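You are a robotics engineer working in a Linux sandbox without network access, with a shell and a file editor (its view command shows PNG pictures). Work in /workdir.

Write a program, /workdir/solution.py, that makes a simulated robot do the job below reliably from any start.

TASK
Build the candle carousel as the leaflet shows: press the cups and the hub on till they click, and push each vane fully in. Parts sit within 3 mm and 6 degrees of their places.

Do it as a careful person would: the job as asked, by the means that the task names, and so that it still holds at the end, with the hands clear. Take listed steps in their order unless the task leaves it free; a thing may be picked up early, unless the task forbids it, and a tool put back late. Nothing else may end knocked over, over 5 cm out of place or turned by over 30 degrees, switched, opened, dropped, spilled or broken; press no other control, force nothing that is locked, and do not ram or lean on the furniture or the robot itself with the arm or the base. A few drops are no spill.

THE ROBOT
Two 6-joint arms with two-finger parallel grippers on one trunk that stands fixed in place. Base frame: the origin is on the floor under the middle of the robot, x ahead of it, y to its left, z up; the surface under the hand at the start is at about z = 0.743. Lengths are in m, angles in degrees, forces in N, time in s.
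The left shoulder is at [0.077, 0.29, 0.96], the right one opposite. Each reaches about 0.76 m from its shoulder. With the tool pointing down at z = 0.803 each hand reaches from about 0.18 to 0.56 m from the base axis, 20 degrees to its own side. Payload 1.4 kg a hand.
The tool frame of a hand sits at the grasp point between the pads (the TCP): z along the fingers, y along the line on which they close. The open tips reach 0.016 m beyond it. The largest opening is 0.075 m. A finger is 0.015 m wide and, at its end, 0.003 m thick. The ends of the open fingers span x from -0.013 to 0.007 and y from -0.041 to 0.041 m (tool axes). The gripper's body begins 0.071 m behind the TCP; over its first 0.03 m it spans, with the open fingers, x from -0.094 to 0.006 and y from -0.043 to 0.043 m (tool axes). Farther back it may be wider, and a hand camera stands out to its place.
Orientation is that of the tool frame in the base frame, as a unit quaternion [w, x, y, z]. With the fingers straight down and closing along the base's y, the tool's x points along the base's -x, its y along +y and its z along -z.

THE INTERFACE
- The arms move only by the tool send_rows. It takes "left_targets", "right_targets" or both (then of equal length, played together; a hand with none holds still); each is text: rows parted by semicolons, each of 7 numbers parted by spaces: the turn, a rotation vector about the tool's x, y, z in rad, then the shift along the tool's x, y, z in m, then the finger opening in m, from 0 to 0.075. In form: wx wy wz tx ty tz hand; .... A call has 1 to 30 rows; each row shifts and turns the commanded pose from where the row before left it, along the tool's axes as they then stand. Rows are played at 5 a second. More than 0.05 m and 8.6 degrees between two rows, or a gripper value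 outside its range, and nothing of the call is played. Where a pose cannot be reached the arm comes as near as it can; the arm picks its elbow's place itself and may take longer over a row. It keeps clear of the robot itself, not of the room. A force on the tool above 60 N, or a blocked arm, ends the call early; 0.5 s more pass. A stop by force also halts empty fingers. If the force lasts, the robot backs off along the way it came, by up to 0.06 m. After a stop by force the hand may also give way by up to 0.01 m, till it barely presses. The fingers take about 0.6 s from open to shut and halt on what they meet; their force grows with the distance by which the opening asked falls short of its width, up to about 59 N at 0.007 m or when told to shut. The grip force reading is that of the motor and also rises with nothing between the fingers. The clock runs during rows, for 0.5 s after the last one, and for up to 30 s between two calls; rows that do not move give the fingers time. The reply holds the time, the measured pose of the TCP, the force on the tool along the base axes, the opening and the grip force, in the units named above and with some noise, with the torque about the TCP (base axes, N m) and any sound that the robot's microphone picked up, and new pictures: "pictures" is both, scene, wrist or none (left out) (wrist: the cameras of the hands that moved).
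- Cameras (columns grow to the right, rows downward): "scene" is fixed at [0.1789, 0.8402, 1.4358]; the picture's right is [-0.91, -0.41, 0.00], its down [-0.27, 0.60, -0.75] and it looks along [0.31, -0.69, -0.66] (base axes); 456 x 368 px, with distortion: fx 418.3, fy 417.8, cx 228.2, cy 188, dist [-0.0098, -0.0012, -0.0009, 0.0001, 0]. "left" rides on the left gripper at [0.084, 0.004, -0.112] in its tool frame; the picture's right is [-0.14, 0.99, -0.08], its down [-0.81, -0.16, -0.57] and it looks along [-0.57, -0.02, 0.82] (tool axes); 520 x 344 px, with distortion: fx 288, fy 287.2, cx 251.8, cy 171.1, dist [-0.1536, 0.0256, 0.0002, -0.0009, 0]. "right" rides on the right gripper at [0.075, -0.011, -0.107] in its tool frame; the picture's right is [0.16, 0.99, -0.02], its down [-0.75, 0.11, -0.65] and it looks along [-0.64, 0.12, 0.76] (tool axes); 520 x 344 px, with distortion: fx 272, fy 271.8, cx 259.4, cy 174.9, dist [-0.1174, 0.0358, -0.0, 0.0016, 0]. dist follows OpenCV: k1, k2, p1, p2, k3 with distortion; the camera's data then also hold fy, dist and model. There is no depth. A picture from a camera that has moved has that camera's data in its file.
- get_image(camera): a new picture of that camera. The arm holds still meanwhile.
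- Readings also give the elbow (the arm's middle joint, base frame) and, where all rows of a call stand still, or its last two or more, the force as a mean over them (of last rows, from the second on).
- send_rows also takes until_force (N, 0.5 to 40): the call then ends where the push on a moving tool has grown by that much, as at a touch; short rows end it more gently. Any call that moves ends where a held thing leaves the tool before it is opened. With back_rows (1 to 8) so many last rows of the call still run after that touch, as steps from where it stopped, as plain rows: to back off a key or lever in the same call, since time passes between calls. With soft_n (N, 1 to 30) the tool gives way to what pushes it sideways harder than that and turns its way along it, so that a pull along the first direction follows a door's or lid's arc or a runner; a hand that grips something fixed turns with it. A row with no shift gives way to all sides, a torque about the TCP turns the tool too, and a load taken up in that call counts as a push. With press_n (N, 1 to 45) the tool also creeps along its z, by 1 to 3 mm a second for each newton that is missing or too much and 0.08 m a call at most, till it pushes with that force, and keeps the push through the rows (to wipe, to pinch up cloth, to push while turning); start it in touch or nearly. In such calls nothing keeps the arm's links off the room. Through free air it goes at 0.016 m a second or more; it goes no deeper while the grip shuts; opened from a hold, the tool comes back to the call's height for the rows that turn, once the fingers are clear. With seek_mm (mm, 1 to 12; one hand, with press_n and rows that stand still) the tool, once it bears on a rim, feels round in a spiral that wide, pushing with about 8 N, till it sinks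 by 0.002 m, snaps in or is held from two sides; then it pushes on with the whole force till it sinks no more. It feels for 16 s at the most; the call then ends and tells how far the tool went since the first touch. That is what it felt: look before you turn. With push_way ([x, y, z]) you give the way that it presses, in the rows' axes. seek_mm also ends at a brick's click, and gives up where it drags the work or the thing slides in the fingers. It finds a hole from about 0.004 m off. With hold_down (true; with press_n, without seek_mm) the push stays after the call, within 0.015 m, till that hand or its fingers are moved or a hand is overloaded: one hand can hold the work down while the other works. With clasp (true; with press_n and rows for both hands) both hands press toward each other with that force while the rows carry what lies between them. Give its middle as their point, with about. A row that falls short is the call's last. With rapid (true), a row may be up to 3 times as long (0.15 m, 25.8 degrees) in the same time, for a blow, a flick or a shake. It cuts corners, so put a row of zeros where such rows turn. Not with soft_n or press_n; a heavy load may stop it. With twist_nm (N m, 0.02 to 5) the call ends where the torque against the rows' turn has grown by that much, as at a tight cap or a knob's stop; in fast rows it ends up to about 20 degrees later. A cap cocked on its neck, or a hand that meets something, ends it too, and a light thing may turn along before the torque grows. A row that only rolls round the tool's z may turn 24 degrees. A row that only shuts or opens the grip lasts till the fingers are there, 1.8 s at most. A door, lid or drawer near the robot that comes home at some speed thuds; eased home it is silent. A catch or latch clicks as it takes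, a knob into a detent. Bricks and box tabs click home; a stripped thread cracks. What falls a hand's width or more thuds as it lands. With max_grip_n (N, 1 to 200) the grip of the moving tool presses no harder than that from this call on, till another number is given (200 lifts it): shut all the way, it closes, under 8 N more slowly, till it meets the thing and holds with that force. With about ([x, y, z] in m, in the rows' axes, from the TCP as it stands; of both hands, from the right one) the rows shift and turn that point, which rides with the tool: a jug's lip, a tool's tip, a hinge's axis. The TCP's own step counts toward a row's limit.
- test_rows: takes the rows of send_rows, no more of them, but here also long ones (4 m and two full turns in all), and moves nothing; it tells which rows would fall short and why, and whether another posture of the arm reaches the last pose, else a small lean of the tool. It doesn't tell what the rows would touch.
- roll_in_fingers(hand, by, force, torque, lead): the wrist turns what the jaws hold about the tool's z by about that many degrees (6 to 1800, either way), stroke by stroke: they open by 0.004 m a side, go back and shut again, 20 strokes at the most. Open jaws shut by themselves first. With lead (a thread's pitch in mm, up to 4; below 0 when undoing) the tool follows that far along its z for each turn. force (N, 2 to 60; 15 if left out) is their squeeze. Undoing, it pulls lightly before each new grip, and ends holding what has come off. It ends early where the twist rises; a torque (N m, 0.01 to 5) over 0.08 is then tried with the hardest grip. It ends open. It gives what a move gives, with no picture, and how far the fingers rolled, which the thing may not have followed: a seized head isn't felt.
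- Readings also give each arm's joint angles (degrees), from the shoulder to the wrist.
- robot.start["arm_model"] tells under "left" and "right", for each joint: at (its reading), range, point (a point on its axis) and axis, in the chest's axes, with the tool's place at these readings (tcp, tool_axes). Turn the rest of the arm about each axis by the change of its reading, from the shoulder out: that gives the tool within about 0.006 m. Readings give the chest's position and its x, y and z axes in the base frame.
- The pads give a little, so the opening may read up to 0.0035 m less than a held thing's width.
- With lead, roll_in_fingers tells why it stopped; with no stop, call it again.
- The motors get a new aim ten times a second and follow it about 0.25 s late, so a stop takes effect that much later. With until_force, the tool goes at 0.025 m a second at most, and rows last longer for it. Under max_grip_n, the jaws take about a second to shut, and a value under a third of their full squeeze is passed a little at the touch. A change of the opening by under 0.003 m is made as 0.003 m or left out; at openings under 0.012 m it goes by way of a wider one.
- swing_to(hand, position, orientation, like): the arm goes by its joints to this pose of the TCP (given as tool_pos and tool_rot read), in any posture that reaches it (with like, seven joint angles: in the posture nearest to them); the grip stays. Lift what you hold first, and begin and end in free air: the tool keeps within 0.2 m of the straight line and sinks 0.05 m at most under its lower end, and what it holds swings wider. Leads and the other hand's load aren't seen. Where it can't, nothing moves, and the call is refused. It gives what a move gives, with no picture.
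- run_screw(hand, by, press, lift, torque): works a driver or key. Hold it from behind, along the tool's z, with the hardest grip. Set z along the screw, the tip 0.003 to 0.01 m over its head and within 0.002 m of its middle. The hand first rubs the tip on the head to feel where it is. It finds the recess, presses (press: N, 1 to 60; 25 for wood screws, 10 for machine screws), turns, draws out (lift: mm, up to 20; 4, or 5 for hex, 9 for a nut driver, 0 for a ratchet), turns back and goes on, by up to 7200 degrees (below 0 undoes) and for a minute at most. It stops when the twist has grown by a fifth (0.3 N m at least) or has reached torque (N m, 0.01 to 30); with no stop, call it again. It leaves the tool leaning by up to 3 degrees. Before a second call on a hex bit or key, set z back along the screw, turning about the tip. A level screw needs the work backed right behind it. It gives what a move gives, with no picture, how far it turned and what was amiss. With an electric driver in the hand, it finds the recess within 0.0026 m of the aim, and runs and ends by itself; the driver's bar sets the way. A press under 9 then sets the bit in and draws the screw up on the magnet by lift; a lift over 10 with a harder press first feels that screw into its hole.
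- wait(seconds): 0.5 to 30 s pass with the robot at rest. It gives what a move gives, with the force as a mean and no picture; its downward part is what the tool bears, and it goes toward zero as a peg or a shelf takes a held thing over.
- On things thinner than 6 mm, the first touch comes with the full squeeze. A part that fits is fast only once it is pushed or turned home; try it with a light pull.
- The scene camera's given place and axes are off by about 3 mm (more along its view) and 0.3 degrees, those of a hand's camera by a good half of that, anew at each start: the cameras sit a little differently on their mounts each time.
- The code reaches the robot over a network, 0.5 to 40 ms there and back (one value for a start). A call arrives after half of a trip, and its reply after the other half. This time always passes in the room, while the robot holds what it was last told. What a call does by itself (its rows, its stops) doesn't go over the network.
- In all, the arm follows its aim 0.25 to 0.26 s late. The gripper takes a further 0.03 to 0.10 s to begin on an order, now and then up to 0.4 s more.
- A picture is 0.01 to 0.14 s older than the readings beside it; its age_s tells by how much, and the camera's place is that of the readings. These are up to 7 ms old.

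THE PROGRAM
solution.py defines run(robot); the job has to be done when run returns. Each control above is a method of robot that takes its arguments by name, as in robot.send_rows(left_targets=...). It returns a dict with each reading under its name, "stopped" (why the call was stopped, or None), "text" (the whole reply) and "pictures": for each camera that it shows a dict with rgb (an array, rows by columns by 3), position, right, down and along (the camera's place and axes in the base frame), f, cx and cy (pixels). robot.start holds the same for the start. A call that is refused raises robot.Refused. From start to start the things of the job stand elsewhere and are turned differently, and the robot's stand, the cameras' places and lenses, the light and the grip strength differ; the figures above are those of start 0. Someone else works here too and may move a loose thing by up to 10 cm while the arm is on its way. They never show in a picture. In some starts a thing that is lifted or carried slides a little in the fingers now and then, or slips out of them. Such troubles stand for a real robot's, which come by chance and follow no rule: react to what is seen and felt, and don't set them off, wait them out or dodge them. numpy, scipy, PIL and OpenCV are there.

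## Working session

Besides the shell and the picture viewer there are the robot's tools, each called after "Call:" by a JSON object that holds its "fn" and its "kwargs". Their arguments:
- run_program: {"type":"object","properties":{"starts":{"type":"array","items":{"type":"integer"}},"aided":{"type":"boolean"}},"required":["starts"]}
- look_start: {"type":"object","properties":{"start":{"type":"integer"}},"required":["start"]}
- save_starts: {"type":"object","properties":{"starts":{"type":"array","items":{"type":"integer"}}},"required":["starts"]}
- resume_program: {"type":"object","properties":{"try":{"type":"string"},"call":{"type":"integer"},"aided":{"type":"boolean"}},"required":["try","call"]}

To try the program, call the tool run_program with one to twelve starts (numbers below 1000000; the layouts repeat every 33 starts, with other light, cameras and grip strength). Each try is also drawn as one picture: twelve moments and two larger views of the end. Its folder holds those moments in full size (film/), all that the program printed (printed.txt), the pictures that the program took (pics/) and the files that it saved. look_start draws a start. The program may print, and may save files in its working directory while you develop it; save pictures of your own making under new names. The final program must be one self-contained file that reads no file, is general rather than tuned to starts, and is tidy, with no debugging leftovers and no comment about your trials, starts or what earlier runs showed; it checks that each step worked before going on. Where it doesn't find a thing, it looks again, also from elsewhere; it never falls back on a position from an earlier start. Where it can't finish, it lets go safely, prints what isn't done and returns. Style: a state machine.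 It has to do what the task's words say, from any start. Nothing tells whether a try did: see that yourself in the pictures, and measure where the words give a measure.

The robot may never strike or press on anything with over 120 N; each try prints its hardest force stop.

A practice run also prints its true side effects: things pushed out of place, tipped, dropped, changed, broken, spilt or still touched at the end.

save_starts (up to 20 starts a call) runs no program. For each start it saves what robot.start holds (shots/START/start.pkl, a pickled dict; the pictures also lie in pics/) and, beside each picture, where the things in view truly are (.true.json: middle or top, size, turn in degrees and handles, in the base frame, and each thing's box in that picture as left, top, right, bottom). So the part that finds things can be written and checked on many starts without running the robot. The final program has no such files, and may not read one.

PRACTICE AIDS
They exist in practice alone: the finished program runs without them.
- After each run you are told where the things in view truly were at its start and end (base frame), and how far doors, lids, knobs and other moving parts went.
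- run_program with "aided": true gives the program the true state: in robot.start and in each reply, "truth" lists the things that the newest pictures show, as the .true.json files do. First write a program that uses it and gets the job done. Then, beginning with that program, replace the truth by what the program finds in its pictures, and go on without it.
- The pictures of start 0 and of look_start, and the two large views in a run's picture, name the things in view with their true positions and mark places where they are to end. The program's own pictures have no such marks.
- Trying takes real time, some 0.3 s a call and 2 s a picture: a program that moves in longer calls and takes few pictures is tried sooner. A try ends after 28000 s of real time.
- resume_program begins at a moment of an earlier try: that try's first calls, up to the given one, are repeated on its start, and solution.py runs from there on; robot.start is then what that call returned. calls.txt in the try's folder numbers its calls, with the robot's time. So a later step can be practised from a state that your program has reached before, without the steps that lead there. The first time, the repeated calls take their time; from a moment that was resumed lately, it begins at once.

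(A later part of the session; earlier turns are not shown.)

```bash
cd /workdir; cat src/h_jobs.py
```

```text
# ---------------------------------------------------------------------------
# Choosing the next job. Costs are rough measures of risk; 1 is about one more grip.
# ---------------------------------------------------------------------------

Job = namedtuple("Job", "manner arm part grip goal")
Prod = namedtuple("Prod", "arm vane start stroke")


class Grip(namedtuple("Grip", "tool width cost squeeze room sink swivels", defaults=[FULL_SQUEEZE, 18 * MM, 0.0, True])):
    """A way to hold a part. The tool's pose is in the part's frame; from there it may sink onto the support."""

    @property
    def opening(self):
        return self.width + self.room


# For each round part: the fingertips' height and reach past the axis, the width there (all in mm), a cost, and the
# squeeze. Tapered parts shoot out of a hard grip.
GRIP_PLACES = {
    "foot": [(32, 6, 5.4, 0, FULL_SQUEEZE)],
    "cup": [(18.5, 2, 23, 0, FULL_SQUEEZE)],
    "candle": [(26, 7, 18, 0, FULL_SQUEEZE), (48, 3, 18, 0.6, FULL_SQUEEZE)],
    "spindle": [(130, 8, 18, 0, FULL_SQUEEZE)],
    "fir": [(9, 3, 29, 0, FULL_SQUEEZE), (24.5, 5, 24.2, 3.2, TAPER_SQUEEZE), (38, 5, 17, 4.5, TAPER_SQUEEZE)],
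    "hub": [(31.5, 3, 22, 0, FULL_SQUEEZE)],
}
PITCHES = np.array([-55, -40, -25, 5, 13, 21, 29, 37, 45, 52, 58, 63, 68]) * DEG
# The height and the width at which a fallen part is taken from any side.
WAISTS = {"cup": (13.7, 36), "candle": (42, 18), "spindle": (110, 18), "fir": (16, 29), "hub": (39, 22)}
SPINS = turn(EZ, np.arange(24) * 15 * DEG)
SHUT_TIPS = np.concatenate([HAND_PIECES[0].skin(MM) * (1, way, 1) for way in (1, -1)])
FINGER_FACES = [((-9, 0, 7), (-24, 0, 19)), ((6.6, 0, 7), (24, 0, -1)), ((-1, 4, 7), (0, 24, 4)), ((-1, -4, 7), (0, -24, 4))]
BACK = pose(-45 * MM * EZ)
HOVER = 32 * MM
HOOK_ROOM = 4.5 * MM
FIRM_PUSH = 46
NEVER = 99.0
REGRIP = 2.5


def vane_grips(scale, yaw, along=86, width=43.5, most_lean=32):
    """Grips across a vane, by default where it is widest, the hand looking toward the heading yaw."""
    return [Grip(hand_pose(np.array((along * scale, 0, 3 + 3 * abs(lean))) * MM, yaw, lean) @ pose(np.array((-2.5 - 4 * lean, 0, -16)) * MM),
                 width * scale * MM, 4 * (lean - 8 * DEG) ** 2 - 0.03 * width, room=9 * MM, sink=8 * MM)
            for lean in np.arange(-16, most_lean + 1, 8) * DEG]


def body_grips(kind, scale):
    return [Grip(hand_pose(EZ * (height * scale + past * np.cos(pitch) + 4 * abs(np.sin(pitch))) * MM, 0, pitch)
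                 @ pose((-3 * MM, 0, (past - 16) * MM)), width * scale * MM, cost + abs(pitch - 30 * DEG) / (100 * DEG), squeeze)
            for height, past, width, cost, squeeze in GRIP_PLACES[kind] for pitch in PITCHES]


def grips_of(kind, scale):
    """The grips with which a part can be fitted. A cup tips under a hard push unless both fingertips stand flat on its dish."""
    if kind == "vane":
        return vane_grips(scale, np.pi)
    if kind == "cup":
        return [Grip(hand_pose((14 * scale + 2) * MM * EZ, 0, lean) @ pose(np.array((-2.5 - 20 * lean, 0, -16)) * MM),
                     23 * scale * MM, (lean / (5 * DEG)) ** 2, FULL_SQUEEZE, 7 * MM, 8 * MM, False) for lean in np.array([0, 3, 5]) * DEG]
    return body_grips(kind, scale)


def spare_grips(part):
    """Further grips, for moving a part that stands or lies awkwardly."""
    if part.kind == "vane":
        return vane_grips(part.scale, 0) + [grip for yaw in (0, np.pi) for grip in vane_grips(part.scale, yaw, 12, 16, 48)]
    height, width = np.multiply(WAISTS[part.kind], part.scale * MM)
    return body_grips(part.kind, part.scale) * (part.kind == "cup") + [
        Grip(hand_pose(height * EZ, 0, pitch) @ pose((-2 * MM, 0, -12 * MM)), width, REGRIP, room=12 * MM)
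        for pitch in np.arange(-180, 180, 8) * DEG if part.fallen and abs(abs(pitch) - tilt_of(part.pose)) < 55 * DEG]


def hooks_of(vane, pull):
    """The ways to set the fingertips behind a vane's long edge, each with the pose into which it turns the vane.

    Both tips side by side set that edge square to the pull; shut and sideways they reach farther.
    """
    side, hooks = -np.sign(vane.pose[:3, 1] @ pull), []
    edge = pose(np.array((74, 19.4 * side, 0)) * vane.scale * MM, EZ * side * 102.3 * DEG)
    square = pose((vane.pose @ edge)[:3, 3], EZ * heading(-pull))
    for pitch, roll in itertools.product(np.arange(20, 61, 5) * DEG, (0, -90 * DEG, 90 * DEG)):
        tool = hand_pose((0, 14 * MM * side, -6 * MM), 0, pitch, roll) @ pose(-FINGER_TIP[0] + 4.5 * MM * EX * bool(roll))
        points = carry(tool, SHUT_TIPS)
        tool = square @ nudged(tool, (HOOK_ROOM - points[abs(points[:, 2]) < 2 * MM, 0].min()) * EX)
        hooks.append((Grip(inverse(vane.pose) @ tool, 0.0, pitch + abs(roll), room=24 * MM * (not roll)),
                      vane.pose if roll else square @ inverse(edge)))
    return hooks


def prods_of(vane, looseness):
    """Poses that set a face of the shut fingers before the outer end of a fitted vane, their costs, and the stroke that pushes it in.

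    A drooping vane jams unless its end is lifted on the way.
    """
    seat, run_up = vane.seat, min(creep_of(vane) + 2 * looseness, 14 * MM) + 8 * MM
    way = 0.5 * EZ - seat.outward
    start = pose(carry(seat.pose, 0.1 * vane.scale * EX) - 3 * MM * EZ - run_up * way, EZ * heading(seat.outward))
    (rolls, leans, yaws), tools = combinations(range(-90, 91, 15), (4, -12), (0, 20, -20)) * DEG, []
    for point, normal in FINGER_FACES:
        face, across = pose(np.multiply(point, MM)), unit(np.cross(EZ, normal))
        face[:3, :3] = np.c_[-unit(np.array(normal)), across, unit(np.cross(across, normal))]
        tools.append(start @ turn(EZ, yaws) @ turn(EY, leans) @ turn(EX, -rolls) @ inverse(face))
    costs = (rolls + 0.2) ** 2 + 0.7 * (yaws != 0) + 0.9 * (leans < 0)
    return np.concatenate(tools), np.tile(costs, len(tools)), (run_up + 7 * MM) * way


def clear_of_each_other(prods):
    (centres, radii), (others, sizes) = (prod.arm.balls_at(prod.arm.calibration.posture(prod.start)[0]) for prod in prods)
    return (length(centres[:, None] - others) - radii[:, None] - sizes).min() > ARM_GAP + 35 * MM


def fewest_touches(vanes, touches, looseness):
    """The cheapest sequence of touches, each a cost and one or two prods, that serves the vanes as far as they can be reached.

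    Each touch shakes the vanes that were served before it, so the loosest vane comes last.
    """
    if not vanes:
        return 0, []
    last = max(vanes, key=looseness)
    cost, rest = fewest_touches([vane for vane in vanes if vane is not last], touches, looseness)
    choices = [(cost + 25, rest)]
    for extra, prods in touches:
        others = [vane for vane in vanes if all(vane is not prod.vane for prod in prods)]
        if last not in others and len(others) + len(prods) == len(vanes):
            cost, rest = fewest_touches(others, touches, looseness)
            choices.append((cost + extra + 3 + 2 * max(map(looseness, others), default=0) / MM, rest + [prods]))
    return min(choices, key=lambda choice: choice[0])


def easiest(space, tools, costs, way_out, to_see=None, pressing=False, limit=NEVER):
    """Of tool poses to work in, come to and leave again: the cost and the number of the best."""
    arm = space.arm
    postures, margins = zip(*(arm.calibration.posture(poses) for poses in (tools, tools @ BACK, pose(way_out) @ tools)))
    postures, margin = np.array(postures), np.min(margins, 0)
    costs = costs + (postures[0, :, 4:] ** 2) @ (0.5, 0.1) + np.clip(1 - margin / (10 * DEG), 0, 1) + NEVER * (margin < 1.5 * DEG)
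    if pressing:
        costs = costs + (np.maximum(FIRM_PUSH - arm.lasting_push(postures[0]), 0) / 12) ** 2
    least, best = NEVER, 0
    for number in np.argsort(costs):
        if costs[number] >= min(least, limit):
            break
        gap = space.gaps(postures[:, number], 10 * MM).min()
        cost = costs[number] + (10 * MM - gap) / (4 * MM) + NEVER * (gap < 2 * MM)
        if cost < least and to_see is not None:
            cost += space.hidden(to_see, tools[number])
        if pressing and cost < least:
            posture = postures[0, number]
            cost += 3 * (not space.allows(posture - arm.calibration.values[0] + np.outer((10, 22, 34, FIRM_PUSH), arm.bend(posture))))
        if cost < least:
            least, best = cost, number
    return least, best


def spins_of(kind):
    return SPINS[:1] if kind == "vane" else SPINS


def seating(space, seat, grips, limit=NEVER):
    """The best of the grips for bringing a part onto a seat: cost, grip, and the part's turn on the seat."""
    grips, spins = [grip for grip in grips if grip.cost < NEVER] or grips, spins_of(seat.kind)
    tools = np.concatenate([nudged(seat.pose, 3 * MM * EZ * (not seat.base)) @ spins @ grip.tool for grip in grips])
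    shut = ROOT_SKIN[ROOT_SKIN[:, 2] < -20 * MM] + EY * min(grip.width for grip in grips) / 2
    space.load(max(grip.opening for grip in grips)).add(np.r_[shut, shut * (1, -1, 1)])
    cost, number = easiest(space, tools, np.repeat([grip.cost for grip in grips], len(spins)), seat.outward * (seat.depth + HOVER),
                           seat.entrance, bool(seat.base) and FITTINGS[seat.kind].clicks, limit)
    return cost, grips[number // len(spins)], spins[number % len(spins)]


def cheapest(options):
    cost, choice = min(options, key=lambda option: option[0], default=(NEVER, None))
    return choice if cost < NEVER else None


class Planner:
    def __init__(self, bench):
        self.bench, self.site, self.whim = bench, None, 0.0

    def varied(self, grips):
        """After setbacks the costs are shaken, so that the same thing is not tried again and again."""
        return [grip._replace(cost=grip.cost + self.whim * self.bench.random.random()) for grip in grips]

    def pickings(self, arm, part, at=None, without=(), spare=()):
        """Each grip, turned round the part as suits the arm best, with the cost of taking the part that way."""
        space, spins, found = self.bench.space(arm, [part, *without], True), spins_of(part.kind), []
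        at = part.pose if at is None else at
        for grip in self.varied([*grips_of(part.kind, part.scale), *spare]):
            tools, slips = at @ spins @ grip.tool, grip.squeeze == TAPER_SQUEEZE and tilt_of(at) > 20 * DEG
            cost, number = easiest(space.load(grip.opening), tools, grip.cost + 2 * abs(tools[:, 2, 1]) + NEVER * slips, 20 * MM * EZ)
            found.append(grip._replace(tool=spins[number] @ grip.tool, cost=cost))
        return found

    def choose_site(self):
        """Where the foot should stand: near both arms, clear of the vanes, with few parts in its way there."""
        bench, foot = self.bench, self.bench.foot
        small = bench.loose("cup", "candle", "spindle", "fir", "hub")
        sites = np.r_[[foot.place[:2]], grid((0.36, -0.25), (0.7, 0.2), 0.01)]
        paths = np.linspace(foot.place[:2], sites, 12)
        fixed = cKDTree(bench.points([*foot.family(), *small])[:, :2]).query(paths)[0]
        costs = NEVER * ((bench.inside(sites) < 0.07) | (fixed.min(0) < min(0.125 * bench.scale, fixed[0, 0] - MM)))
        costs += 0.7 * (length(sites - sites[0]) > 0) + length(sites - sites[0])
        costs += sum(self.obstructs(part, paths) for part in small)
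        reaches = np.array([length(sites - shoulder(side)[:2]) for side in SIDES])
        costs += (np.maximum(reaches.min(0) - 0.45, 0) / 0.03) ** 2 + ((np.maximum(reaches - 0.52, 0) / 0.06) ** 2).sum(0)
        for vane in bench.loose("vane"):
            costs += (np.maximum(0.3 - length(sites - vane.middle()[:2]), 0) / 0.04) ** 2
        return sites[costs.argmin()]

    def obstructs(self, part, paths):
        """For each path of the foot, whether it comes closer to the part than is safe."""
        gaps = cKDTree(part.skin()[::4, :2]).query(paths)[0] - 0.112 * self.bench.scale
        return gaps.min(0) < np.minimum(10 * MM, gaps[0] - MM)

    def spots(self, part, near):
        """Free places on the table for a part, with costs; those at a handy distance from the given arms are cheap."""
        bench = self.bench
        places, skin = grid((0.26, -0.5), (0.66, 0.5), 0.01), SKINS[part.kind] - SKINS[part.kind].mean(0)
        radius = length(skin[:, :2 + part.fallen]).max() * part.scale
        room = cKDTree(bench.points([part])[::3, :2]).query(places)[0] - radius
        lane = np.linspace(bench.foot.place[:2], bench.foot.place[:2] if self.site is None else self.site, 12)
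        room = np.minimum(room, cKDTree(lane).query(places)[0] - 0.125 * bench.scale - radius)
        costs = np.maximum(0.06 - room, 0) / 0.03 + NEVER * ((room < 0.015) | (bench.inside(places) < min(radius, 0.04)))
        costs += sum((abs(length(places - shoulder(arm.side)[:2]) - 0.42) / 0.12) ** 2 for arm in near)
        for _ in range(8):
            place = places[costs.argmin()]
            if costs.min() < NEVER:
                yield costs.min(), np.array([*place, bench.table])
            costs = costs + NEVER * (length(places - place) < 0.05)

    def berths(self, part, arm, taker):
        """Seats on the table, with costs. A fallen part that cannot be stood up at once is laid crosswise before the taker."""
        tilts = [tilt for tilt in RESTING_TILTS[part.kind] if tilt * DEG < tilt_of(part.pose) + 25 * DEG or part is arm.held]
        for (cost, place), (stage, tilt) in itertools.product(self.spots(part, {arm, taker}), enumerate(tilts)):
            for yaw in (100, 140, 180, 220, 260) if part.kind == "vane" else (100, 260) if tilt else (0,):
                at = pose(place, EZ * (taker.bearing(place) + yaw * DEG)) @ resting_pose(part.kind, tilt * DEG, part.scale)
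                yield cost + 2 * REGRIP * stage, Seat(part.kind, None, at)

    def way_down(self, arm, grips):
        """A berth for the part in the hand, and its turn there. If the hand has no room over the table, it lets go a little above."""
        space = self.bench.space(arm)
        for drop in (0, 4 * MM, 9 * MM):
            berths = [(extra, Seat(berth.kind, None, nudged(berth.pose, drop * EZ))) for extra, berth in self.berths(arm.held, arm, arm)]
            ways = [(extra, berth, *seating(space, berth, grips)) for extra, berth in berths]
            way = cheapest((extra + cost, (berth, spin)) for extra, berth, cost, _, spin in ways if drop or tilt_of(berth.pose) < DEG)
            if way:
                return way
        return None

    def shift(self, part, taker=None):
        """Jobs, with costs, that put the part on a free spot, which the taker reaches if there is one."""
        least = NEVER
        for arm in self.bench.arms:
            grips, space = self.pickings(arm, part, spare=spare_grips(part)), self.bench.space(arm, [part], True)
            for extra, berth in self.berths(part, arm, taker or arm) if min(grip.cost for grip in grips) < NEVER else ():
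                cost, grip, _ = seating(space, berth, grips, least - extra)
                if cost + extra < least:
                    spare = spare_grips(part) if tilt_of(berth.pose) > DEG else ()
                    again = min(grip.cost for grip in self.pickings(taker or arm, part, berth.pose, spare=spare))
                    if again < (NEVER if spare else REGRIP - 1):
                        least = min(least, cost + extra + max(again, 0))
                        yield cost + extra + max(again, 0), Job("carry", arm, part, grip, berth)

    def unblock(self, part):
        """Jobs that take away a neighbour which keeps the hands from the part."""
        for other in self.bench.loose("cup", "candle", "spindle", "fir", "hub"):
            if other is not part and length(other.place - part.place) < 0.25:
                if min(grip.cost for arm in self.bench.arms for grip in self.pickings(arm, part, without=[other])) < NEVER:
                    yield from self.shift(other)

    def slide(self, part, goal, manner="slide", grips=None, arms=None):
        """Jobs that move the part to the goal without lifting it."""
        path, spins = line(part.pose, goal, 0.03), spins_of(part.kind)
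        for arm in arms or self.bench.arms:
            start, way = (self.bench.space(arm, without, True) for without in ([part], part.family()))
            for grip in self.varied(grips or grips_of(part.kind, part.scale)):
                tools = path[:, None] @ spins @ grip.tool
                postures, margins = (np.array(column) for column in zip(*map(arm.calibration.posture, tools)))
                costs = grip.cost + postures[-1, :, 4:] ** 2 @ (0.5, 0.1) + NEVER * (margins.min(0) < 3 * DEG)
                costs += NEVER * ~arm.reaches(tools[-1] @ BACK)
                for number in np.flatnonzero(costs < NEVER):
                    costs[number] += NEVER * (way.load(grip.opening).gaps(postures[1:, number], 6 * MM).min() < 4 * MM)
                cost, number = easiest(start.load(grip.opening), tools[0], costs, 0 * EZ)
                yield cost, Job(manner, arm, part, grip._replace(tool=spins[number] @ grip.tool), goal)

    def spin(self, part, angle):
        """Jobs that turn the part by the angle, or by as much of it as one grip can."""
        angle /= np.ceil(abs(angle) / (91 * DEG))
        for share in (1, 0.5):
            for cost, job in self.slide(part, part.pose @ turn(EZ, share * angle), "twirl" if part.seat else "slide"):
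                yield cost / share + 1 / share, job

    def rake(self, vane, arm):
        """Jobs that draw a vane to where the arm can take it, along the rails if it lies on them."""
        frame, first, last = self.bench.rails
        pull, farthest = unit((shoulder(arm.side) - vane.middle()) * (1, 1, 0)), 0.1
        if vane.place[2] > self.bench.table + 0.6 * RAIL_HEIGHT:
            toward = np.sign(pull @ frame[:3, 1])
            pull, farthest = toward * frame[:3, 1], toward * ((last if toward > 0 else first) - carry(inverse(frame), vane.place)[1])
        others = cKDTree(np.concatenate([part.skin()[::3] for part in self.bench.parts if part is not vane]))
        hooks = [(hook, left) for hook, left in hooks_of(vane, pull) if arm.reaches(vane.pose @ hook.tool)]
        for distance in np.arange(0.005, farthest + 0.012, 0.01) if abs(vane.pose[:3, 1] @ pull) > 0.7 else ():
            stroke, again = distance * pull, {}
            for hook, left in hooks:
                end = nudged(left, stroke)
                if (hook.room or 0.02 < distance < 0.06) and others.query(carry(end, SKINS["vane"][::5] * vane.scale))[0].min() > 8 * MM:
                    if hook.room not in again:
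                        again[hook.room] = min(REGRIP + 0.5, *(grip.cost for grip in self.pickings(arm, vane, end)))
                    for cost, job in self.slide(vane, nudged(vane.pose, stroke), "rake", [hook], [arm]):
                        yield cost + 2 * again[hook.room] - 2 * distance, job._replace(goal=(stroke, end))

    def touches(self, vanes):
        """The ways to push one of the vanes in with one hand, or two of them against each other with both hands, with costs."""
        singles = []
        for arm in self.bench.arms:
            space = self.bench.space(arm, (), True).load(0)
            for vane in vanes:
                tools, costs, stroke = prods_of(vane, self.bench.looseness(vane))
                costs = costs + self.whim * self.bench.random.random(len(costs)) + NEVER * ~arm.reaches(pose(stroke) @ tools)
                cost, number = easiest(space, tools, costs, 0 * EZ)
                singles += [(cost, Prod(arm, vane, tools[number], stroke))] if cost < NEVER else []
        return [(cost, [prod]) for cost, prod in singles] + [
            (cost + more + 0.5 * one.vane.seat.outward @ two.vane.seat.outward + 4 * self.whim, [one, two])
            for (cost, one), (more, two) in itertools.combinations(singles, 2)
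            if one.arm is not two.arm and one.vane.seat.outward @ two.vane.seat.outward < 0 and clear_of_each_other([one, two])]

    def prod(self, vanes):
        """The job that pushes these vanes home, or else one that turns them into better reach."""
        hub, least, best = vanes[0].seat.base, np.inf, None
        start, risk = hub.pose, REGRIP + 30 * (max(map(creep_of, hub.riders())) > 9 * MM)
        for angle in np.array([0, 15, -15, 30, -30, 60, -60, 90]) * DEG:
            effort = bool(angle) * risk + abs(angle)
            if effort + 1.5 * len(vanes) < least:
                hub.pose = start @ turn(EZ, angle)
                cost, touches = fewest_touches(vanes, self.touches(vanes), self.bench.looseness)
                hub.pose = start
                if touches and effort + cost < least:
                    job = cheapest(self.spin(hub, angle)) if angle else Job("prod", None, hub, None, touches)
                    least, best = (effort + cost, job) if job else (least, best)
        return best

    def fetch(self, parts, arm):
        """Jobs that bring one of the parts to where the arm can take it well."""
        jobs = [option for part in parts for option in self.shift(part, arm)]
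        jobs += [option for part in parts if part.kind == "vane" for option in self.rake(part, arm)]
        return jobs if cheapest(jobs) else [option for part in parts for option in self.unblock(part)]

    def best_turn(self, table, seats, arm, grips, limit):
        """The cost of seating a part with one of the grips, if below the limit, and the turn that the table needs first."""
        start, least, best = table.pose, NEVER, 0
        step = 360 if FITTINGS[seats[0].kind].count == 1 else 90 if table is self.bench.foot else 15
        for angle in np.outer(np.arange(0, 181, step), (DEG, -DEG)).ravel()[1:]:
            effort = bool(angle) + abs(angle) / (180 * DEG)
            if effort + min(grip.cost for grip in grips) < min(least, limit) - 0.2:
                table.pose = start @ turn(EZ, angle)
                space = self.bench.space(arm, (), True)
                cost = effort + min(seating(space, seat, grips, min(least, limit) - effort)[0] for seat in seats)
                if cost < min(least, limit) - 0.2:
                    least, best = cost, angle
        table.pose = start
        return least, best

    def options(self, kind, parts):
        """Costs of the ways to fit one of these parts, each with a function that gives its first job."""
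        bench, seats, found, pickings = self.bench, self.bench.free_seats(kind), [], {}
        table = bench.foot if kind == "candle" else seats[0].base
        for arm in bench.arms:
            space, pickings[arm] = bench.space(arm, (), True), [self.pickings(arm, part) for part in parts]
            for (part, grips), seat in itertools.product(zip(parts, pickings[arm]), seats):
                cost, grip, _ = seating(space, seat, grips)
                found.append((cost, lambda job=Job("carry", arm, part, grip, seat): job))
        for arm in bench.arms:
            grips = [min(alike, key=lambda grip: grip.cost) for alike in zip(*pickings[arm])]
            cost, angle = self.best_turn(table, seats, arm, grips, min(cost for cost, _ in found))
            job = cheapest(self.spin(table, angle)) if angle else None
            found += [(cost, lambda job=job: job)] if job else []
        regrip, limit = REGRIP * (1 + min(part.shifts for part in parts)), min(cost for cost, _ in found)
        handy = [grip._replace(cost=max(grip.cost, 0) + regrip) for grip in grips_of(kind, bench.scale)]
        return found + [(self.best_turn(table, seats, arm, handy, limit)[0], lambda arm=arm: cheapest(self.fetch(parts, arm)))
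                        for arm in bench.arms]

    def next_job(self, kind):
        bench, foot = self.bench, self.bench.foot
        if self.site is None:
            self.site = self.choose_site()
        if bench.loose("spindle") and length(self.site - foot.place[:2]) > 15 * MM:
            lane = np.linspace(foot.place[:2], self.site, 12)
            blocking = [part for part in bench.loose("cup", "candle", "spindle", "fir", "hub") if self.obstructs(part, lane)]
            moves = [option for part in blocking for option in self.shift(part)]
            # On its way the foot is turned, so that a gap between the candles will face the nearer arm.
            toward = min((shoulder(side)[:2] - self.site for side in SIDES), key=length)
            angle = wrap(heading(toward) - heading(foot.pose[:3, 0]) - 45 * DEG, 90 * DEG)
            goal = nudged(foot.pose, [*(self.site - foot.place[:2]), 0], EZ * angle)
            job = cheapest(moves if blocking else self.slide(foot, goal))
            if job:
                return job
        self.site = foot.place[:2]
        groups = [bench.loose(kind)]
        if kind == "vane":
            # The row beside the carousel goes first, before fitted vanes hang over it.
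            gaps = [abs((vane.middle() - foot.place) @ bench.rails[0][:3, 0]) for vane in groups[0]]
            groups.insert(0, [vane for vane, gap in zip(groups[0], gaps) if gap < min(gaps) + 0.06])
        plans = (plan for parts in groups for cost, plan in sorted(self.options(kind, parts), key=lambda option: option[0]) if cost < NEVER)
        return next(filter(None, (plan() for plan in plans)), None)
```

```bash
cd /workdir; cat src/g_bench.py
```

```text
# ---------------------------------------------------------------------------
# The bench: what is known of the scene, and moving and looking in it.
# ---------------------------------------------------------------------------

REST = np.array([20, -12, 10, 65, 0, 0]) * DEG
TOUR = np.array([(-30, -25, 35, 40, -10, 30), (-35, 5, 5, 70, -5, -10), (-45, 25, -5, 65, 10, 20), (-50, 30, -20, 76, 35, -70),
                 (-35, 5, 20, 65, 20, -70), (-30, -15, 20, 70, 25, -70), (0, -20, 30, 70, -35, -75), (0, 5, 0, 70, -10, 10),
                 (-5, 0, 20, 75, 30, 35), (10, -20, 15, 75, 0, 55), (25, -20, 30, 65, -20, 75), (50, 10, 0, 70, -35, 50),
                 (40, 0, 5, 76, -25, -15), (30, -10, 45, 20, 10, -45)]) * DEG
GAZE = unit(np.array([-0.33, 0, 0.94]))
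USUAL_TABLE = 0.743
TRAVEL_HEIGHT = 0.11


def mirrored(arm, posture):
    return posture * np.where(np.array(JOINT_AXES) == 1, 1, SIDES[arm.side])


def grid(low, high, step):
    return combinations(*(np.arange(a, b + step / 2, step) for a, b in zip(low, high))).T


class Bench:
    def __init__(self, robot):
        self.arms = []
        self.arms += [Arm(robot, side, self.arms) for side in SIDES]
        self.foot, self.parts, self.clutter = None, [], np.zeros((1, 3))
        self.table, self.scale = USUAL_TABLE, None
        self.unseen_height, self.daring = 0.09, 0.0
        self.borders, self.rails, self.creeps = None, None, [[], [], []]
        self.random = np.random.default_rng(0)

    def all(self, kind):
        return [part for part in self.parts if part.kind == kind]

    def loose(self, *kinds):
        return [part for part in self.parts if part.kind in kinds and not part.seat]

    def astray(self):
        return [part for part in self.parts if part.missed > 1]

    def besides(self, part):
        return [thing for thing in self.parts + self.arms if thing is not part]

    def free_seats(self, kind):
        return [seat for part in self.foot.family() for seat in part.seats if seat.kind == kind and not seat.part]

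    def undone(self):
        """How many parts of each kind are still to be fitted, in the leaflet's order."""
        counts = {kind: fitting.count - len(self.all(kind)) + len(self.loose(kind)) for kind, fitting in FITTINGS.items()}
        return {kind: count for kind, count in counts.items() if count}

    def next_kind(self):
        return next(iter(self.undone()), None)

    def resting(self, without=()):
        return [part for part in self.parts if part not in without and all(part is not arm.held for arm in self.arms)]

    def points(self, without=()):
        return np.concatenate([self.clutter] + [part.skin() for part in self.resting(without)])

    def inside(self, places):
        """How far the places lie within the patch of table over which the kit was spread."""
        return -(places[..., :2] @ self.borders[:, :2].T + self.borders[:, 2]).max(-1)

    def space(self, arm, without=(), alone=False):
        return Space(arm, self.table + self.unseen_height - 3 * MM, self.table + TRAVEL_HEIGHT, self.resting(without),
                     self.clutter, [mirrored(arm.other, REST)] if alone else [arm.other.posture, *arm.other.claims], self.daring)

    def dare(self, plan, *arguments):
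        """What the plan gives with the least daring that gives anything."""
        for self.daring in (0.0, 2 * MM, 4.5 * MM):
            result = plan(*arguments)
            if result:
                return result
        self.daring = 0.0
        return None

    def go(self, arm, posture):
        arm.trim = np.zeros(6)
        arm.follow(self.space(arm).route(arm.posture, posture))

    def move(self, arm, goal):
        if not arm.reaches(goal, 0):
            raise Setback("a pose is out of reach")
        self.go(arm, arm.calibration.posture(goal)[0])

    def rise(self, arm, height):
        arm.glide(self.space(arm).above(arm.tool, height))

    def rest(self, arm):
        if abs(arm.posture - mirrored(arm, REST)).max() > 3 * DEG:
            self.go(arm, mirrored(arm, REST))

    def showing(self, part, views):
        """Those of the views in which the part should be well seen."""
        return [view for view in views if length(part.middle() - view.eye) < 0.6 and len(outline_of(part, view, self.besides(part))[0]) >= 25]

    def likeness(self, part, views):
        return likeness(part.kind, part.pose, part.scale, views, self.besides(part))

    def look(self, arm):
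        """A view from where the arm is. Counts for each loose part how many views in a row have failed to show it."""
        view = arm.look()
        for part in self.resting():
            if not part.seat and self.showing(part, [view]):
                part.missed = part.missed + 1 if self.likeness(part, [view]) < 0.25 else 0
        return view

    def viewpoints(self, arm, points, shunned, distance, slope):
        """Poses of the hand for seeing the points across the shunned directions, the best first."""
        target = points.mean(0)
        yaws, pitches, extras = combinations(np.arange(-90, 91, 15) * DEG, np.arange(0, 61, 10) * DEG, (0, 0.04, 0.09, 0.16, 0.25, 0.36))
        poses = hand_pose(target, arm.bearing(target) + yaws, pitches) @ pose(-arm.lens - np.outer(distance + extras, GAZE))
        sights = poses[:, :3, :3] @ GAZE
        costs = 4 * extras + 0.6 * abs(np.arcsin(-sights[:, 2]) - slope) + 0.05 * abs(yaws)
        costs += np.max([(sights @ way) ** 2 for way in shunned] or [0], 0)
        space, queue = self.space(arm), sorted((costs[number], number, False) for number in np.flatnonzero(arm.reaches(poses, 4 * DEG)))
        while queue:
            cost, number, checked = heapq.heappop(queue)
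            if checked:
                yield poses[number]
            elif space.gap(poses[number]) > 20 * MM:
                hidden = [thing.hides(points, carry(poses[number], arm.lens)) for thing in self.parts + [arm.other]]
                heapq.heappush(queue, (cost + 2 * np.any(hidden, 0).mean(), number, True))

    def look_at(self, arm, points, apart_from=(), distance=0.25, slope=50 * DEG, across=()):
        """A list with a view of the points from another side than the given views, or an empty one if the arm can get none."""
        points = np.atleast_2d(points)
        shunned = [*across, *(unit(points.mean(0) - view.eye) for view in apart_from)]
        for at in itertools.islice(self.viewpoints(arm, points, shunned, distance, slope), 0, 30, 10):
            try:
                self.move(arm, at)
            except NoWay:
                continue
            return [self.look(arm)]
        return []

    def tour(self, wander):
        """Views of the whole table from many postures of both arms."""
        views = []
        for arm in self.arms:
            self.rest(arm.other)
            arm.spread()
            for posture in TOUR[::int(SIDES[arm.side])]:
                posture = mirrored(arm, posture) + wander * self.random.uniform(-1, 1, 6) * (1, 0, 0, 0.5, 1, 2)
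                if not self.parts or self.space(arm).gaps([posture])[0] > 20 * MM:
                    self.go(arm, posture)
                    views.append(arm.look())
        return views

    def get_bearings(self, overview):
        """Calibrate the arms, find the foot, which tells the table's height and the kit's size, and then the other parts."""
        marks, misfit = calibrate(overview.views, [arm.calibration for arm in self.arms])
        for self.foot in find_standing("foot", 1, overview, self.table, None, []) if misfit < 2 else ():
            self.parts, self.table, self.scale = [self.foot], self.foot.place[2], self.foot.scale
            for kind in ("spindle", "candle", "fir", "hub", "vane", "cup"):
                floor = self.table + RAIL_HEIGHT * self.scale * (kind == "vane")
                self.parts += find_standing(kind, FITTINGS[kind].count, overview, floor, self.scale, self.parts)
            self.map_surroundings(marks)

    def find_foot(self, overview):
        """Find the foot again, with all that it carries, if it has been moved. Tells whether its place is known."""
        if self.foot in self.astray():
            for found in find_standing("foot", 1, overview, self.table, self.scale, self.resting(self.foot.family())):
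                self.foot.pose, self.foot.missed = nudged(self.foot.pose, found.place - self.foot.place), 0
                for part in self.foot.family():
                    follow_turn(part, nearest_views(overview.views, part.place, 4), self.parts)
        return self.foot not in self.astray()

    def nearest_arms(self, place):
        return sorted(self.arms, key=lambda arm: length(place - shoulder(arm.side)) + bool(arm.held))

    def look_around(self, arm, place, distance, slopes):
        views = []
        self.rest(arm.other)
        arm.spread()
        for slope in slopes:
            views += self.look_at(arm, place, views, distance, slope * DEG)
        return views

    def trace(self, kind, overview):
        """Add a part that has strayed, if the overview and then closer looks show one. Tells whether they did."""
        scene = self.table, self.scale, self.resting(), self.free_seats(kind)
        for guess in find_strayed(kind, overview, *scene)[:2]:
            place = guess.middle()
            views = self.look_around(self.nearest_arms(place)[0], place, 0.2, (65, 40, 40)) + nearest_views(overview.views, place, 3)
            for part in find_strayed(kind, Overview(views, place[:2] - 0.13, place[:2] + 0.13), *scene):
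                self.parts.append(part)
                self.note_seat(part, views)
                return True
        return False

    def note_seat(self, part, views):
        """Count a part as fitted if the views show it in a seat."""
        for seat in self.free_seats(part.kind):
            if length(part.place - seat.pose[:3, 3]) < 25 * MM and not FITTINGS[part.kind].clicks:
                fit({seat.base: freedoms((4, 4, 1), (0, 0, 3))}, views, self.besides(seat.base))
                if length(part.place - seat.pose[:3, 3]) < (14 if part.kind == "vane" else 5) * MM:
                    part.seat, seat.part = seat, part
                    return

    def map_surroundings(self, marks):
        """Note the patch of table in use, the vanes' ribbed rest, and the marks seen on other things."""
        kit = np.concatenate([part.skin()[::3] for part in self.parts])
        self.borders = ConvexHull(kit[:, :2]).equations
        marks = marks[(marks[:, 2] > self.table) & (cKDTree(kit[:, :2]).query(marks[:, :2])[0] > 20 * MM)]
        marks = marks[(cKDTree(marks).query(marks, 3)[0][:, 2] < 40 * MM) & (self.inside(marks) < 0) & (marks[:, 0] > 0.2)]
        clouds = [self.clutter, marks]
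        vanes = self.all("vane")
        if vanes:
            frame = pose(self.table * EZ, EZ * heading(np.mean([vane.pose[:3, 0] for vane in vanes], 0)))
            tabs = carry(inverse(frame), [vane.place for vane in vanes])[:, :2]
            low, high = tabs.min(0) - (0.01, 0.04), tabs.max(0) + (0.1 * self.scale + 0.015, 0.04)
            ribs = itertools.product(np.add.outer(tabs[:, 0], RAILS * self.scale).ravel(), np.arange(low[1], high[1], 3 * MM))
            clouds += [carry(frame, grid([*low, MM], [*high, MM], 10 * MM)), carry(frame, [(x, y, RAIL_HEIGHT - 4 * MM) for x, y in ribs])]
            self.rails = frame, tabs[:, 1].min(), tabs[:, 1].max()
        self.clutter = np.concatenate(clouds)

    def confirm(self, part, views, doubt):
        """Refine the part's pose, and make sure that the newest view shows it there."""
        tilt, small = 2 * (tilt_of(part.pose) > 10 * DEG), part.kind in ("cup", "candle", "fir")
        fit({part: freedoms((doubt, doubt, 1.5), (tilt, tilt, max(tilt, 0.7 * doubt * (not small))), 0.025 * small)}, views, self.besides(part))
        part.scale = self.scale
        newest = self.showing(part, views)[-1:]
        if newest and self.likeness(part, newest) < 0.33:
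            self.miss(part)
        self.check()

    def measure_fan(self, hub):
        """Find where the hub and its vanes are, and note how far each vane has crept since it was last seen or pushed."""
        before = {vane: creep_of(vane) for vane in hub.riders()}
        views = [view for arm in self.arms for view in self.look_around(arm, hub.place - 0.03 * EZ, 0.3, (70, 35))]
        follow_turn(hub, views, self.parts)
        for vane in hub.riders():
            if follow_creep(vane, views, self.parts) < 0.3:
                self.unseat(vane)
        ways = {vane: freedoms((2, 1, 1), (1, 1, 1), axes=vane.pose[:3, :3]) for vane in hub.riders()}
        fit({hub: freedoms((2, 2, 1.5), (0.5, 0.5, 1)), **ways}, views, self.parts)
        for vane in ways:
            self.creeps_like(vane).append(min(creep_of(vane) - before[vane], 6 * MM))

    def creeps_like(self, vane):
        """The creeps noted for this vane's slot and for the opposite one, which holds alike."""
        return self.creeps[vane.seat.base.seats.index(vane.seat) % 3]

    def looseness(self, vane):
        """How far one touch of the fan is likely to shake this vane outward."""
        return max(sum(self.creeps_like(vane)) + MM, 0) / (len(self.creeps_like(vane)) + 0.5)

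    def miss(self, part):
        (self.foot if part.seat else part).missed = 2

    def unseat(self, part):
        part.seat.part = part.seat = None
        self.miss(part)

    def check(self):
        for part in self.astray():
            raise Setback(f"a {part.kind} is not where it was")
```

```bash
cd /workdir; grep -n "JOB\|##" runs/067_start139/dev.txt | cut -c1-170 | sed -n 1,200p
```

```text
2:choose t101 c88 JOB carry left cup [330.  -25.4 731.3] -> [480.  480.  734.2] pitch 29 cost 0.0
19:choose t159 c120 JOB slide right foot [472.2  19.4 734.2] -> [360.  -50.  734.2] turn 25 pitch 29 cost 0.0
30:choose t205 c150 JOB carry right cup [ 395.3 -183.4  731.6] -> [ 350.2 -133.1  748.6] pitch 0 cost 0.0
63:## A cup is fitted.
65:choose t270 c205 JOB carry right cup [ 239.  -225.3  729.9] -> [272.9 -42.7 749. ] pitch 0 cost 0.0
98:## A cup is fitted.
100:choose t335 c258 JOB carry left cup [480.6 480.7 733.5] -> [364.3  33.  748.4] pitch 0 cost 0.0
131:## A cup is fitted.
133:choose t408 c316 JOB carry right cup [ 217.7 -310.9  731.1] -> [444.6 -56.7 748.4] pitch 0 cost 1.0
164:## A cup is fitted.
166:choose t481 c375 JOB carry left candle [391.2 473.6 730.9] -> [ 356.2 -138.4  763.2] pitch 29 cost 0.0
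197:## A candle is fitted.
199:choose t540 c428 JOB carry right candle [ 328.5 -409.2  730.5] -> [367.8  29.2 762.5] pitch 29 cost 0.1
229:## A candle is fitted.
231:choose t607 c477 JOB carry right candle [610.4 -52.5 732.6] -> [445.2 -59.1 762.7] pitch 37 cost 0.1
260:## A candle is fitted.
262:choose t659 c525 JOB carry left candle [650.7 478.4 733.1] -> [275.2 -54.1 762.9] pitch 45 cost 0.2
293:## A candle is fitted.
295:choose t728 c577 JOB carry right spindle [ 523.5 -268.8  734.2] -> [358.2 -57.4 755.3] pitch 29 cost 0.0
325:## A spindle is fitted.
327:choose t794 c635 JOB carry left fir [327.3 528.7 733.2] -> [321.8 -31.  762. ] pitch 45 cost 0.2
360:## A fir is fitted.
362:choose t874 c686 JOB carry left fir [ 499.5 -161.9  733.9] -> [392.8 -39.1 761.2] pitch 45 cost 0.6
395:## A fir is fitted.
397:choose t938 c735 JOB twirl left spindle [356.  -56.5 754.9] -> [356.  -56.5 754.9] turn -45 pitch 29 cost 0.0
407:choose t974 c753 JOB carry right fir [ 378.7 -343.9  732.7] -> [322.8 -79.7 762.6] pitch 45 cost 0.4
448:## A fir is fitted.
460:choose t1094 c831 JOB carry right hub [336.7 210.9 733.2] -> [356.3 -54.1 934. ] pitch 29 cost 0.0
495:## A hub is fitted.
497:choose t1167 c890 JOB carry left vane [526.9 262.2 749.3] -> [339.2 -53.2 947.2] pitch 0 cost -0.3
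520:## Setback in 'align': the vane does not show over its seat
522:## The vane did not go home; trying again.
552:## Setback in 'inspect': a vane is not where it was
556:choose t1318 c1026 JOB carry left vane [506.  395.3 748.6] -> [339.1 -51.  946.8] pitch 16 cost -0.3
585:## A vane is fitted.
591:choose t1418 c1103 JOB carry left vane [447.8 386.1 747.7] -> [346.6 -66.9 947.1] pitch 0 cost -0.0
620:## A vane is fitted.
626:choose t1511 c1174 JOB twirl left hub [355.7 -54.9 933.9] -> [355.7 -54.9 933.9] turn 30 pitch 29 cost 0.0
637:choose t1560 c1202 JOB carry left vane [468.4 253.  748.5] -> [343.8 -46.3 946.8] pitch 8 cost 0.3
666:## A vane is fitted.
672:choose t1650 c1273 JOB twirl left hub [356.4 -55.1 933.9] -> [356.4 -55.1 933.9] turn 75 pitch 29 cost 0.0
683:choose t1701 c1300 JOB carry left vane [564.9 404.6 749. ] -> [342.  -49.8 946.6] pitch 0 cost 0.5
715:## A vane is fitted.
721:choose t1802 c1381 JOB twirl left hub [356.  -54.5 933.7] -> [356.  -54.5 933.7] turn 75 pitch 29 cost 0.0
732:choose t1852 c1409 JOB carry left vane [585.4 271.5 749.7] -> [341.4 -53.5 947. ] pitch 16 cost 1.0
765:## A vane is fitted.
777:## Setback in 'choose': no way to fit a vane
780:## Setback in 'choose': no way to fit a vane
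783:## Setback in 'choose': no way to fit a vane
786:## Setback in 'choose': no way to fit a vane
789:## Setback in 'choose': no way to fit a vane
792:## Setback in 'choose': no way to fit a vane
795:## Setback in 'choose': no way to fit a vane
798:## Setback in 'choose': no way to fit a vane
801:## Setback in 'choose': no way to fit a vane
804:## Setback in 'choose': no way to fit a vane
809:## Not done: 1 x vane not fitted, a vane is not fully home, a vane is not fully home, a vane is not fully home.
```

```bash
cd /workdir; sed -n 488,560p runs/067_start139/dev.txt | cut -c1-220; cat dev/show.py
```

```text
      push 12 0.0 left 2.4 [-0.3 -1.  10.4]
   !! 1160.0 {'heard': 'snap'}
      push 20 0.0 left 2.0 [ 0.1 -0.8 16.9]
  press t1162 c885 rel [ 0.3 -0.5  0.6] [-0.3 -0.5 -0.3]
  release t1166 c888 
      fit measure [200] spindle 0.43 [-1.2 -0.9 -0. ] [0.  0.  0.1] hub 0.87 [ 0.2 -0.4  0.6] [ 0.2 -0.6 -0.1]
    seen rel [1.4 0.5 0.6] [ 0.2 -0.6 -0.2]
## A hub is fitted.
  inspect t1167 c890 
choose t1167 c890 JOB carry left vane [526.9 262.2 749.3] -> [339.2 -53.2 947.2] pitch 0 cost -0.3
      fit confirm [201] vane 0.80 [-0.8  0.2  0.5] [0.  0.  0.1]
      fit confirm [201, 202] vane 0.83 [-1.5 -1.  -0.8] [ 0.   0.  -0.2]
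      fit confirm [201, 202, 203] vane 0.81 [-0.4 -0.2 -0.3] [ 0.  0. -0.]
  approach t1186 c903 miss [-0.6  0.7 -0.5]
  grasp t1190 c905 width 39.9 of 40.9
  lift t1193 c907 
      fit check_hold [204] vane 0.47 [-4.  -0.4  4.6] [0.6 1.4 1.3]
      fit check_hold [204] vane 0.45 [-5.9  4.9  6.5] [8.9 1.9 3.1]
  carry t1200 c910 hold [-0.4  3.9 -7.3] [-1.9 -1.  -1.1]
      fit check_hold [205, 206] vane 0.26 [-0.3  1.7  3.5] [ 1.6 -1.   1.1]
      fit check_hold [205, 206] vane 0.25 [-0.6  3.2  3.5] [ 1.9 -0.8  1.7]
      turn hub 0.3
      fit sight [205, 206] hub 0.88 [-0.  -0.2 -0.4] [ 0.   0.  -0.1]
  sight t1205 c915 rel [51.8 -0.   4.4] [-2.   1.4  0.3]
      fit measure [207, 208] hub 0.88 [ 0.1  0.5 -0.8] [ 0.   0.  -0.4] vane 0.32 [-0.1  0.8  5.3] [ 5.  -2.9  2.1]
    seen rel [30.6  3.4  4.7] [-5.4  3.5  0.8]
      fit measure [209, 210] hub 0.87 [-0.5  0.4 -0.3] [0.  0.  0.1] vane 0.32 [-0.1 -1.6  6.9] [ 4.8 -4.7 -1. ]
    seen rel [23.6  6.1  4.8] [-5.3  2.9 -3.4]
      fit measure [211, 212] hub 0.88 [-0.4 -0.6  0.1] [0.  0.  0.1] vane 0.33 [0.4 3.5 5.3] [ 3.1 -3.2  2.2]
    seen rel [23.1 -0.2  6.7] [-3.6  3.7 -0.2]
      fit measure [213, 214] hub 0.86 [0.  0.2 0.7] [ 0.  0. -0.] vane 0.20 [ 0.3  1.8 -2.1] [-3.   2.2  2. ]
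    seen rel [23.7 -2.5 -0.9] [ 3.4 -0.1  2.4]
## Setback in 'align': the vane does not show over its seat
  recover t1221 c943 
## The vane did not go home; trying again.
  back_out t1224 c944 
      fit check_hold [215, 216] vane 0.25 [ 0.2  2.6 -2. ] [-2.   1.7  1.5]
      fit check_hold [215, 216] vane 0.25 [ 1.1  2.2 -1.4] [0.3 1.7 1.2]
      fit check_hold [215, 216] vane 0.22 [1.9 8.5 5.5] [-1.5  1.2  0.3]
      turn hub 0.5
      fit sight [215, 216] hub 0.93 [-0.2  0.  -0.1] [ 0.  0. -0.]
  sight t1230 c949 rel [49.8 -3.6 -0.5] [ 6.2 -1.1  3.8]
      fit measure [217, 218] hub 0.92 [-0.3  0.3 -0.1] [0.  0.  0.1] vane 0.25 [ 0.3 -0.5  0.2] [-1.2 -0.2 -0.4]
    seen rel [30.4  0.9 -0.9] [ 1.6 -0.5 -0.6]
      fit measure [219, 220] hub 0.85 [-0.6  1.1  0.3] [0.  0.  0.1] vane 0.26 [-0.3 -2.9  0.9] [-1.3 -0.8 -2.6]
    seen rel [23.1  4.2 -0.2] [ 1.6 -0.7 -2.8]
      fit measure [221, 222] hub 0.88 [ 0.2  0.8 -0.1] [0.  0.  0.1] vane 0.26 [-0.4 -0.6  0.7] [-1.5 -0.1 -0.1]
    seen rel [23.6  1.1 -0.3] [ 1.3 -0.  -0.4]
      fit measure [223, 224] hub 0.91 [-0.1 -0.   0.3] [ 0.   0.  -0.1] vane 0.26 [-0.1  0.9 -1.2] [-1.2  0.9  0.6]
    seen rel [23.6 -1.6 -0.2] [ 1.2 -0.1  0.9]
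  align t1244 c976 rel [22.3 -0.2  0.3] [-0.1 -0.2  0.1]
      fit measure [225, 226] hub 0.93 [ 1.3 -0.3 -0.5] [ 0.   0.  -0.4] vane 0.24 [-0.   0.3  0.2] [-0.1 -0.   0.4]
    seen rel [13.8 -0.5 -0.2] [-0.2  0.4  0.7]
  insert t1248 c981 rel [13.8 -0.5 -0.2] [-0.2  0.4  0.7]
      fit measure [227, 228] hub 0.92 [ 0.  -0.  -0.1] [ 0.   0.  -0.1] vane 0.28 [0.  0.1 0.4] [-0.1 -0.3  0.1]
    seen rel [-2.6  0.5  0.1] [-0.4  0.5 -0.2]
  slide_in t1253 c987 rel [-0.9 -0.2  0. ] [-0.2 -0.   0. ]
  release t1257 c990 
      fit measure [229, 230] hub 0.94 [ 0.2 -0.4  0.2] [0.  0.  0.1] vane 0.12 [-0.9 -1.1 -4.5] [ 3.5  1.  -0.3]
    seen rel [ 0.2 -2.2 -4.3] [-3.5 -1.4  0.6]
      fit likeness [231] vane 0.08 [ 1.   0.1 -0.4] [0.1 0.4 0.3]
      fit likeness [232] vane 0.26 [-0.1 -1.4 -0.6] [-0.   0.5  0. ]
      fit confirm [231, 232] vane 0.19 [ 0.1 11.2 -1.3] [2.4 0.2 1.9]
      fit likeness [232] vane 0.30 [ 0.4  0.2 -2.2] [ 1.5  2.5 -0.2]
## Setback in 'inspect': a vane is not where it was
  recover t1275 c1004 
      fit likeness [237] foot 0.34 [-0.  -0.4 -0.6] [ 0.4 -1.3  0.1]
  search t1318 c1026 parts 20
choose t1318 c1026 JOB carry left vane [506.  395.3 748.6] -> [339.1 -51.  946.8] pitch 16 cost -0.3
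      fit confirm [239] vane 0.80 [-1.8  0.6  0.7] [0. 0. 0.]
      fit confirm [239, 240] vane 0.83 [-0.5 -0.4 -0.4] [ 0.   0.  -0.1]
      fit confirm [239, 240, 241] vane 0.85 [-0.3 -0.2 -0.3] [ 0.  0. -0.]
  approach t1342 c1042 miss [0.4 0.9 1.2]
from lib import *
# show.py RUN out cols zoom [o] i j k ...   (o: overlay the parts as believed at the next view)
R=Run(sys.argv[1]); a=sys.argv[5:]; o=a[0]=='o'; ids=[int(x) for x in a[o:]]; z=float(sys.argv[4])
ims=[cv2.resize(overlay(R[i],R.parts(min(i+1,len(R)-1)),zoom=2),None,fx=z/2,fy=z/2,interpolation=cv2.INTER_AREA) if o else cv2.resize(R[i].rgb[::-1,::-1,::-1].copy(),None,fx=z,fy=z,interpolation=cv2.INTER_CUBIC) for i in ids]
mont(ims,sys.argv[2],int(sys.argv[3]),1,['%d %s'%(i,R[i].side) for i in ids])
```

```bash
cd /workdir/dev; timeout 300 python show.py 067_start139 a 3 1.2 o 203 204 205 206 207 208 227 228 230
```

```text
(no output)
```

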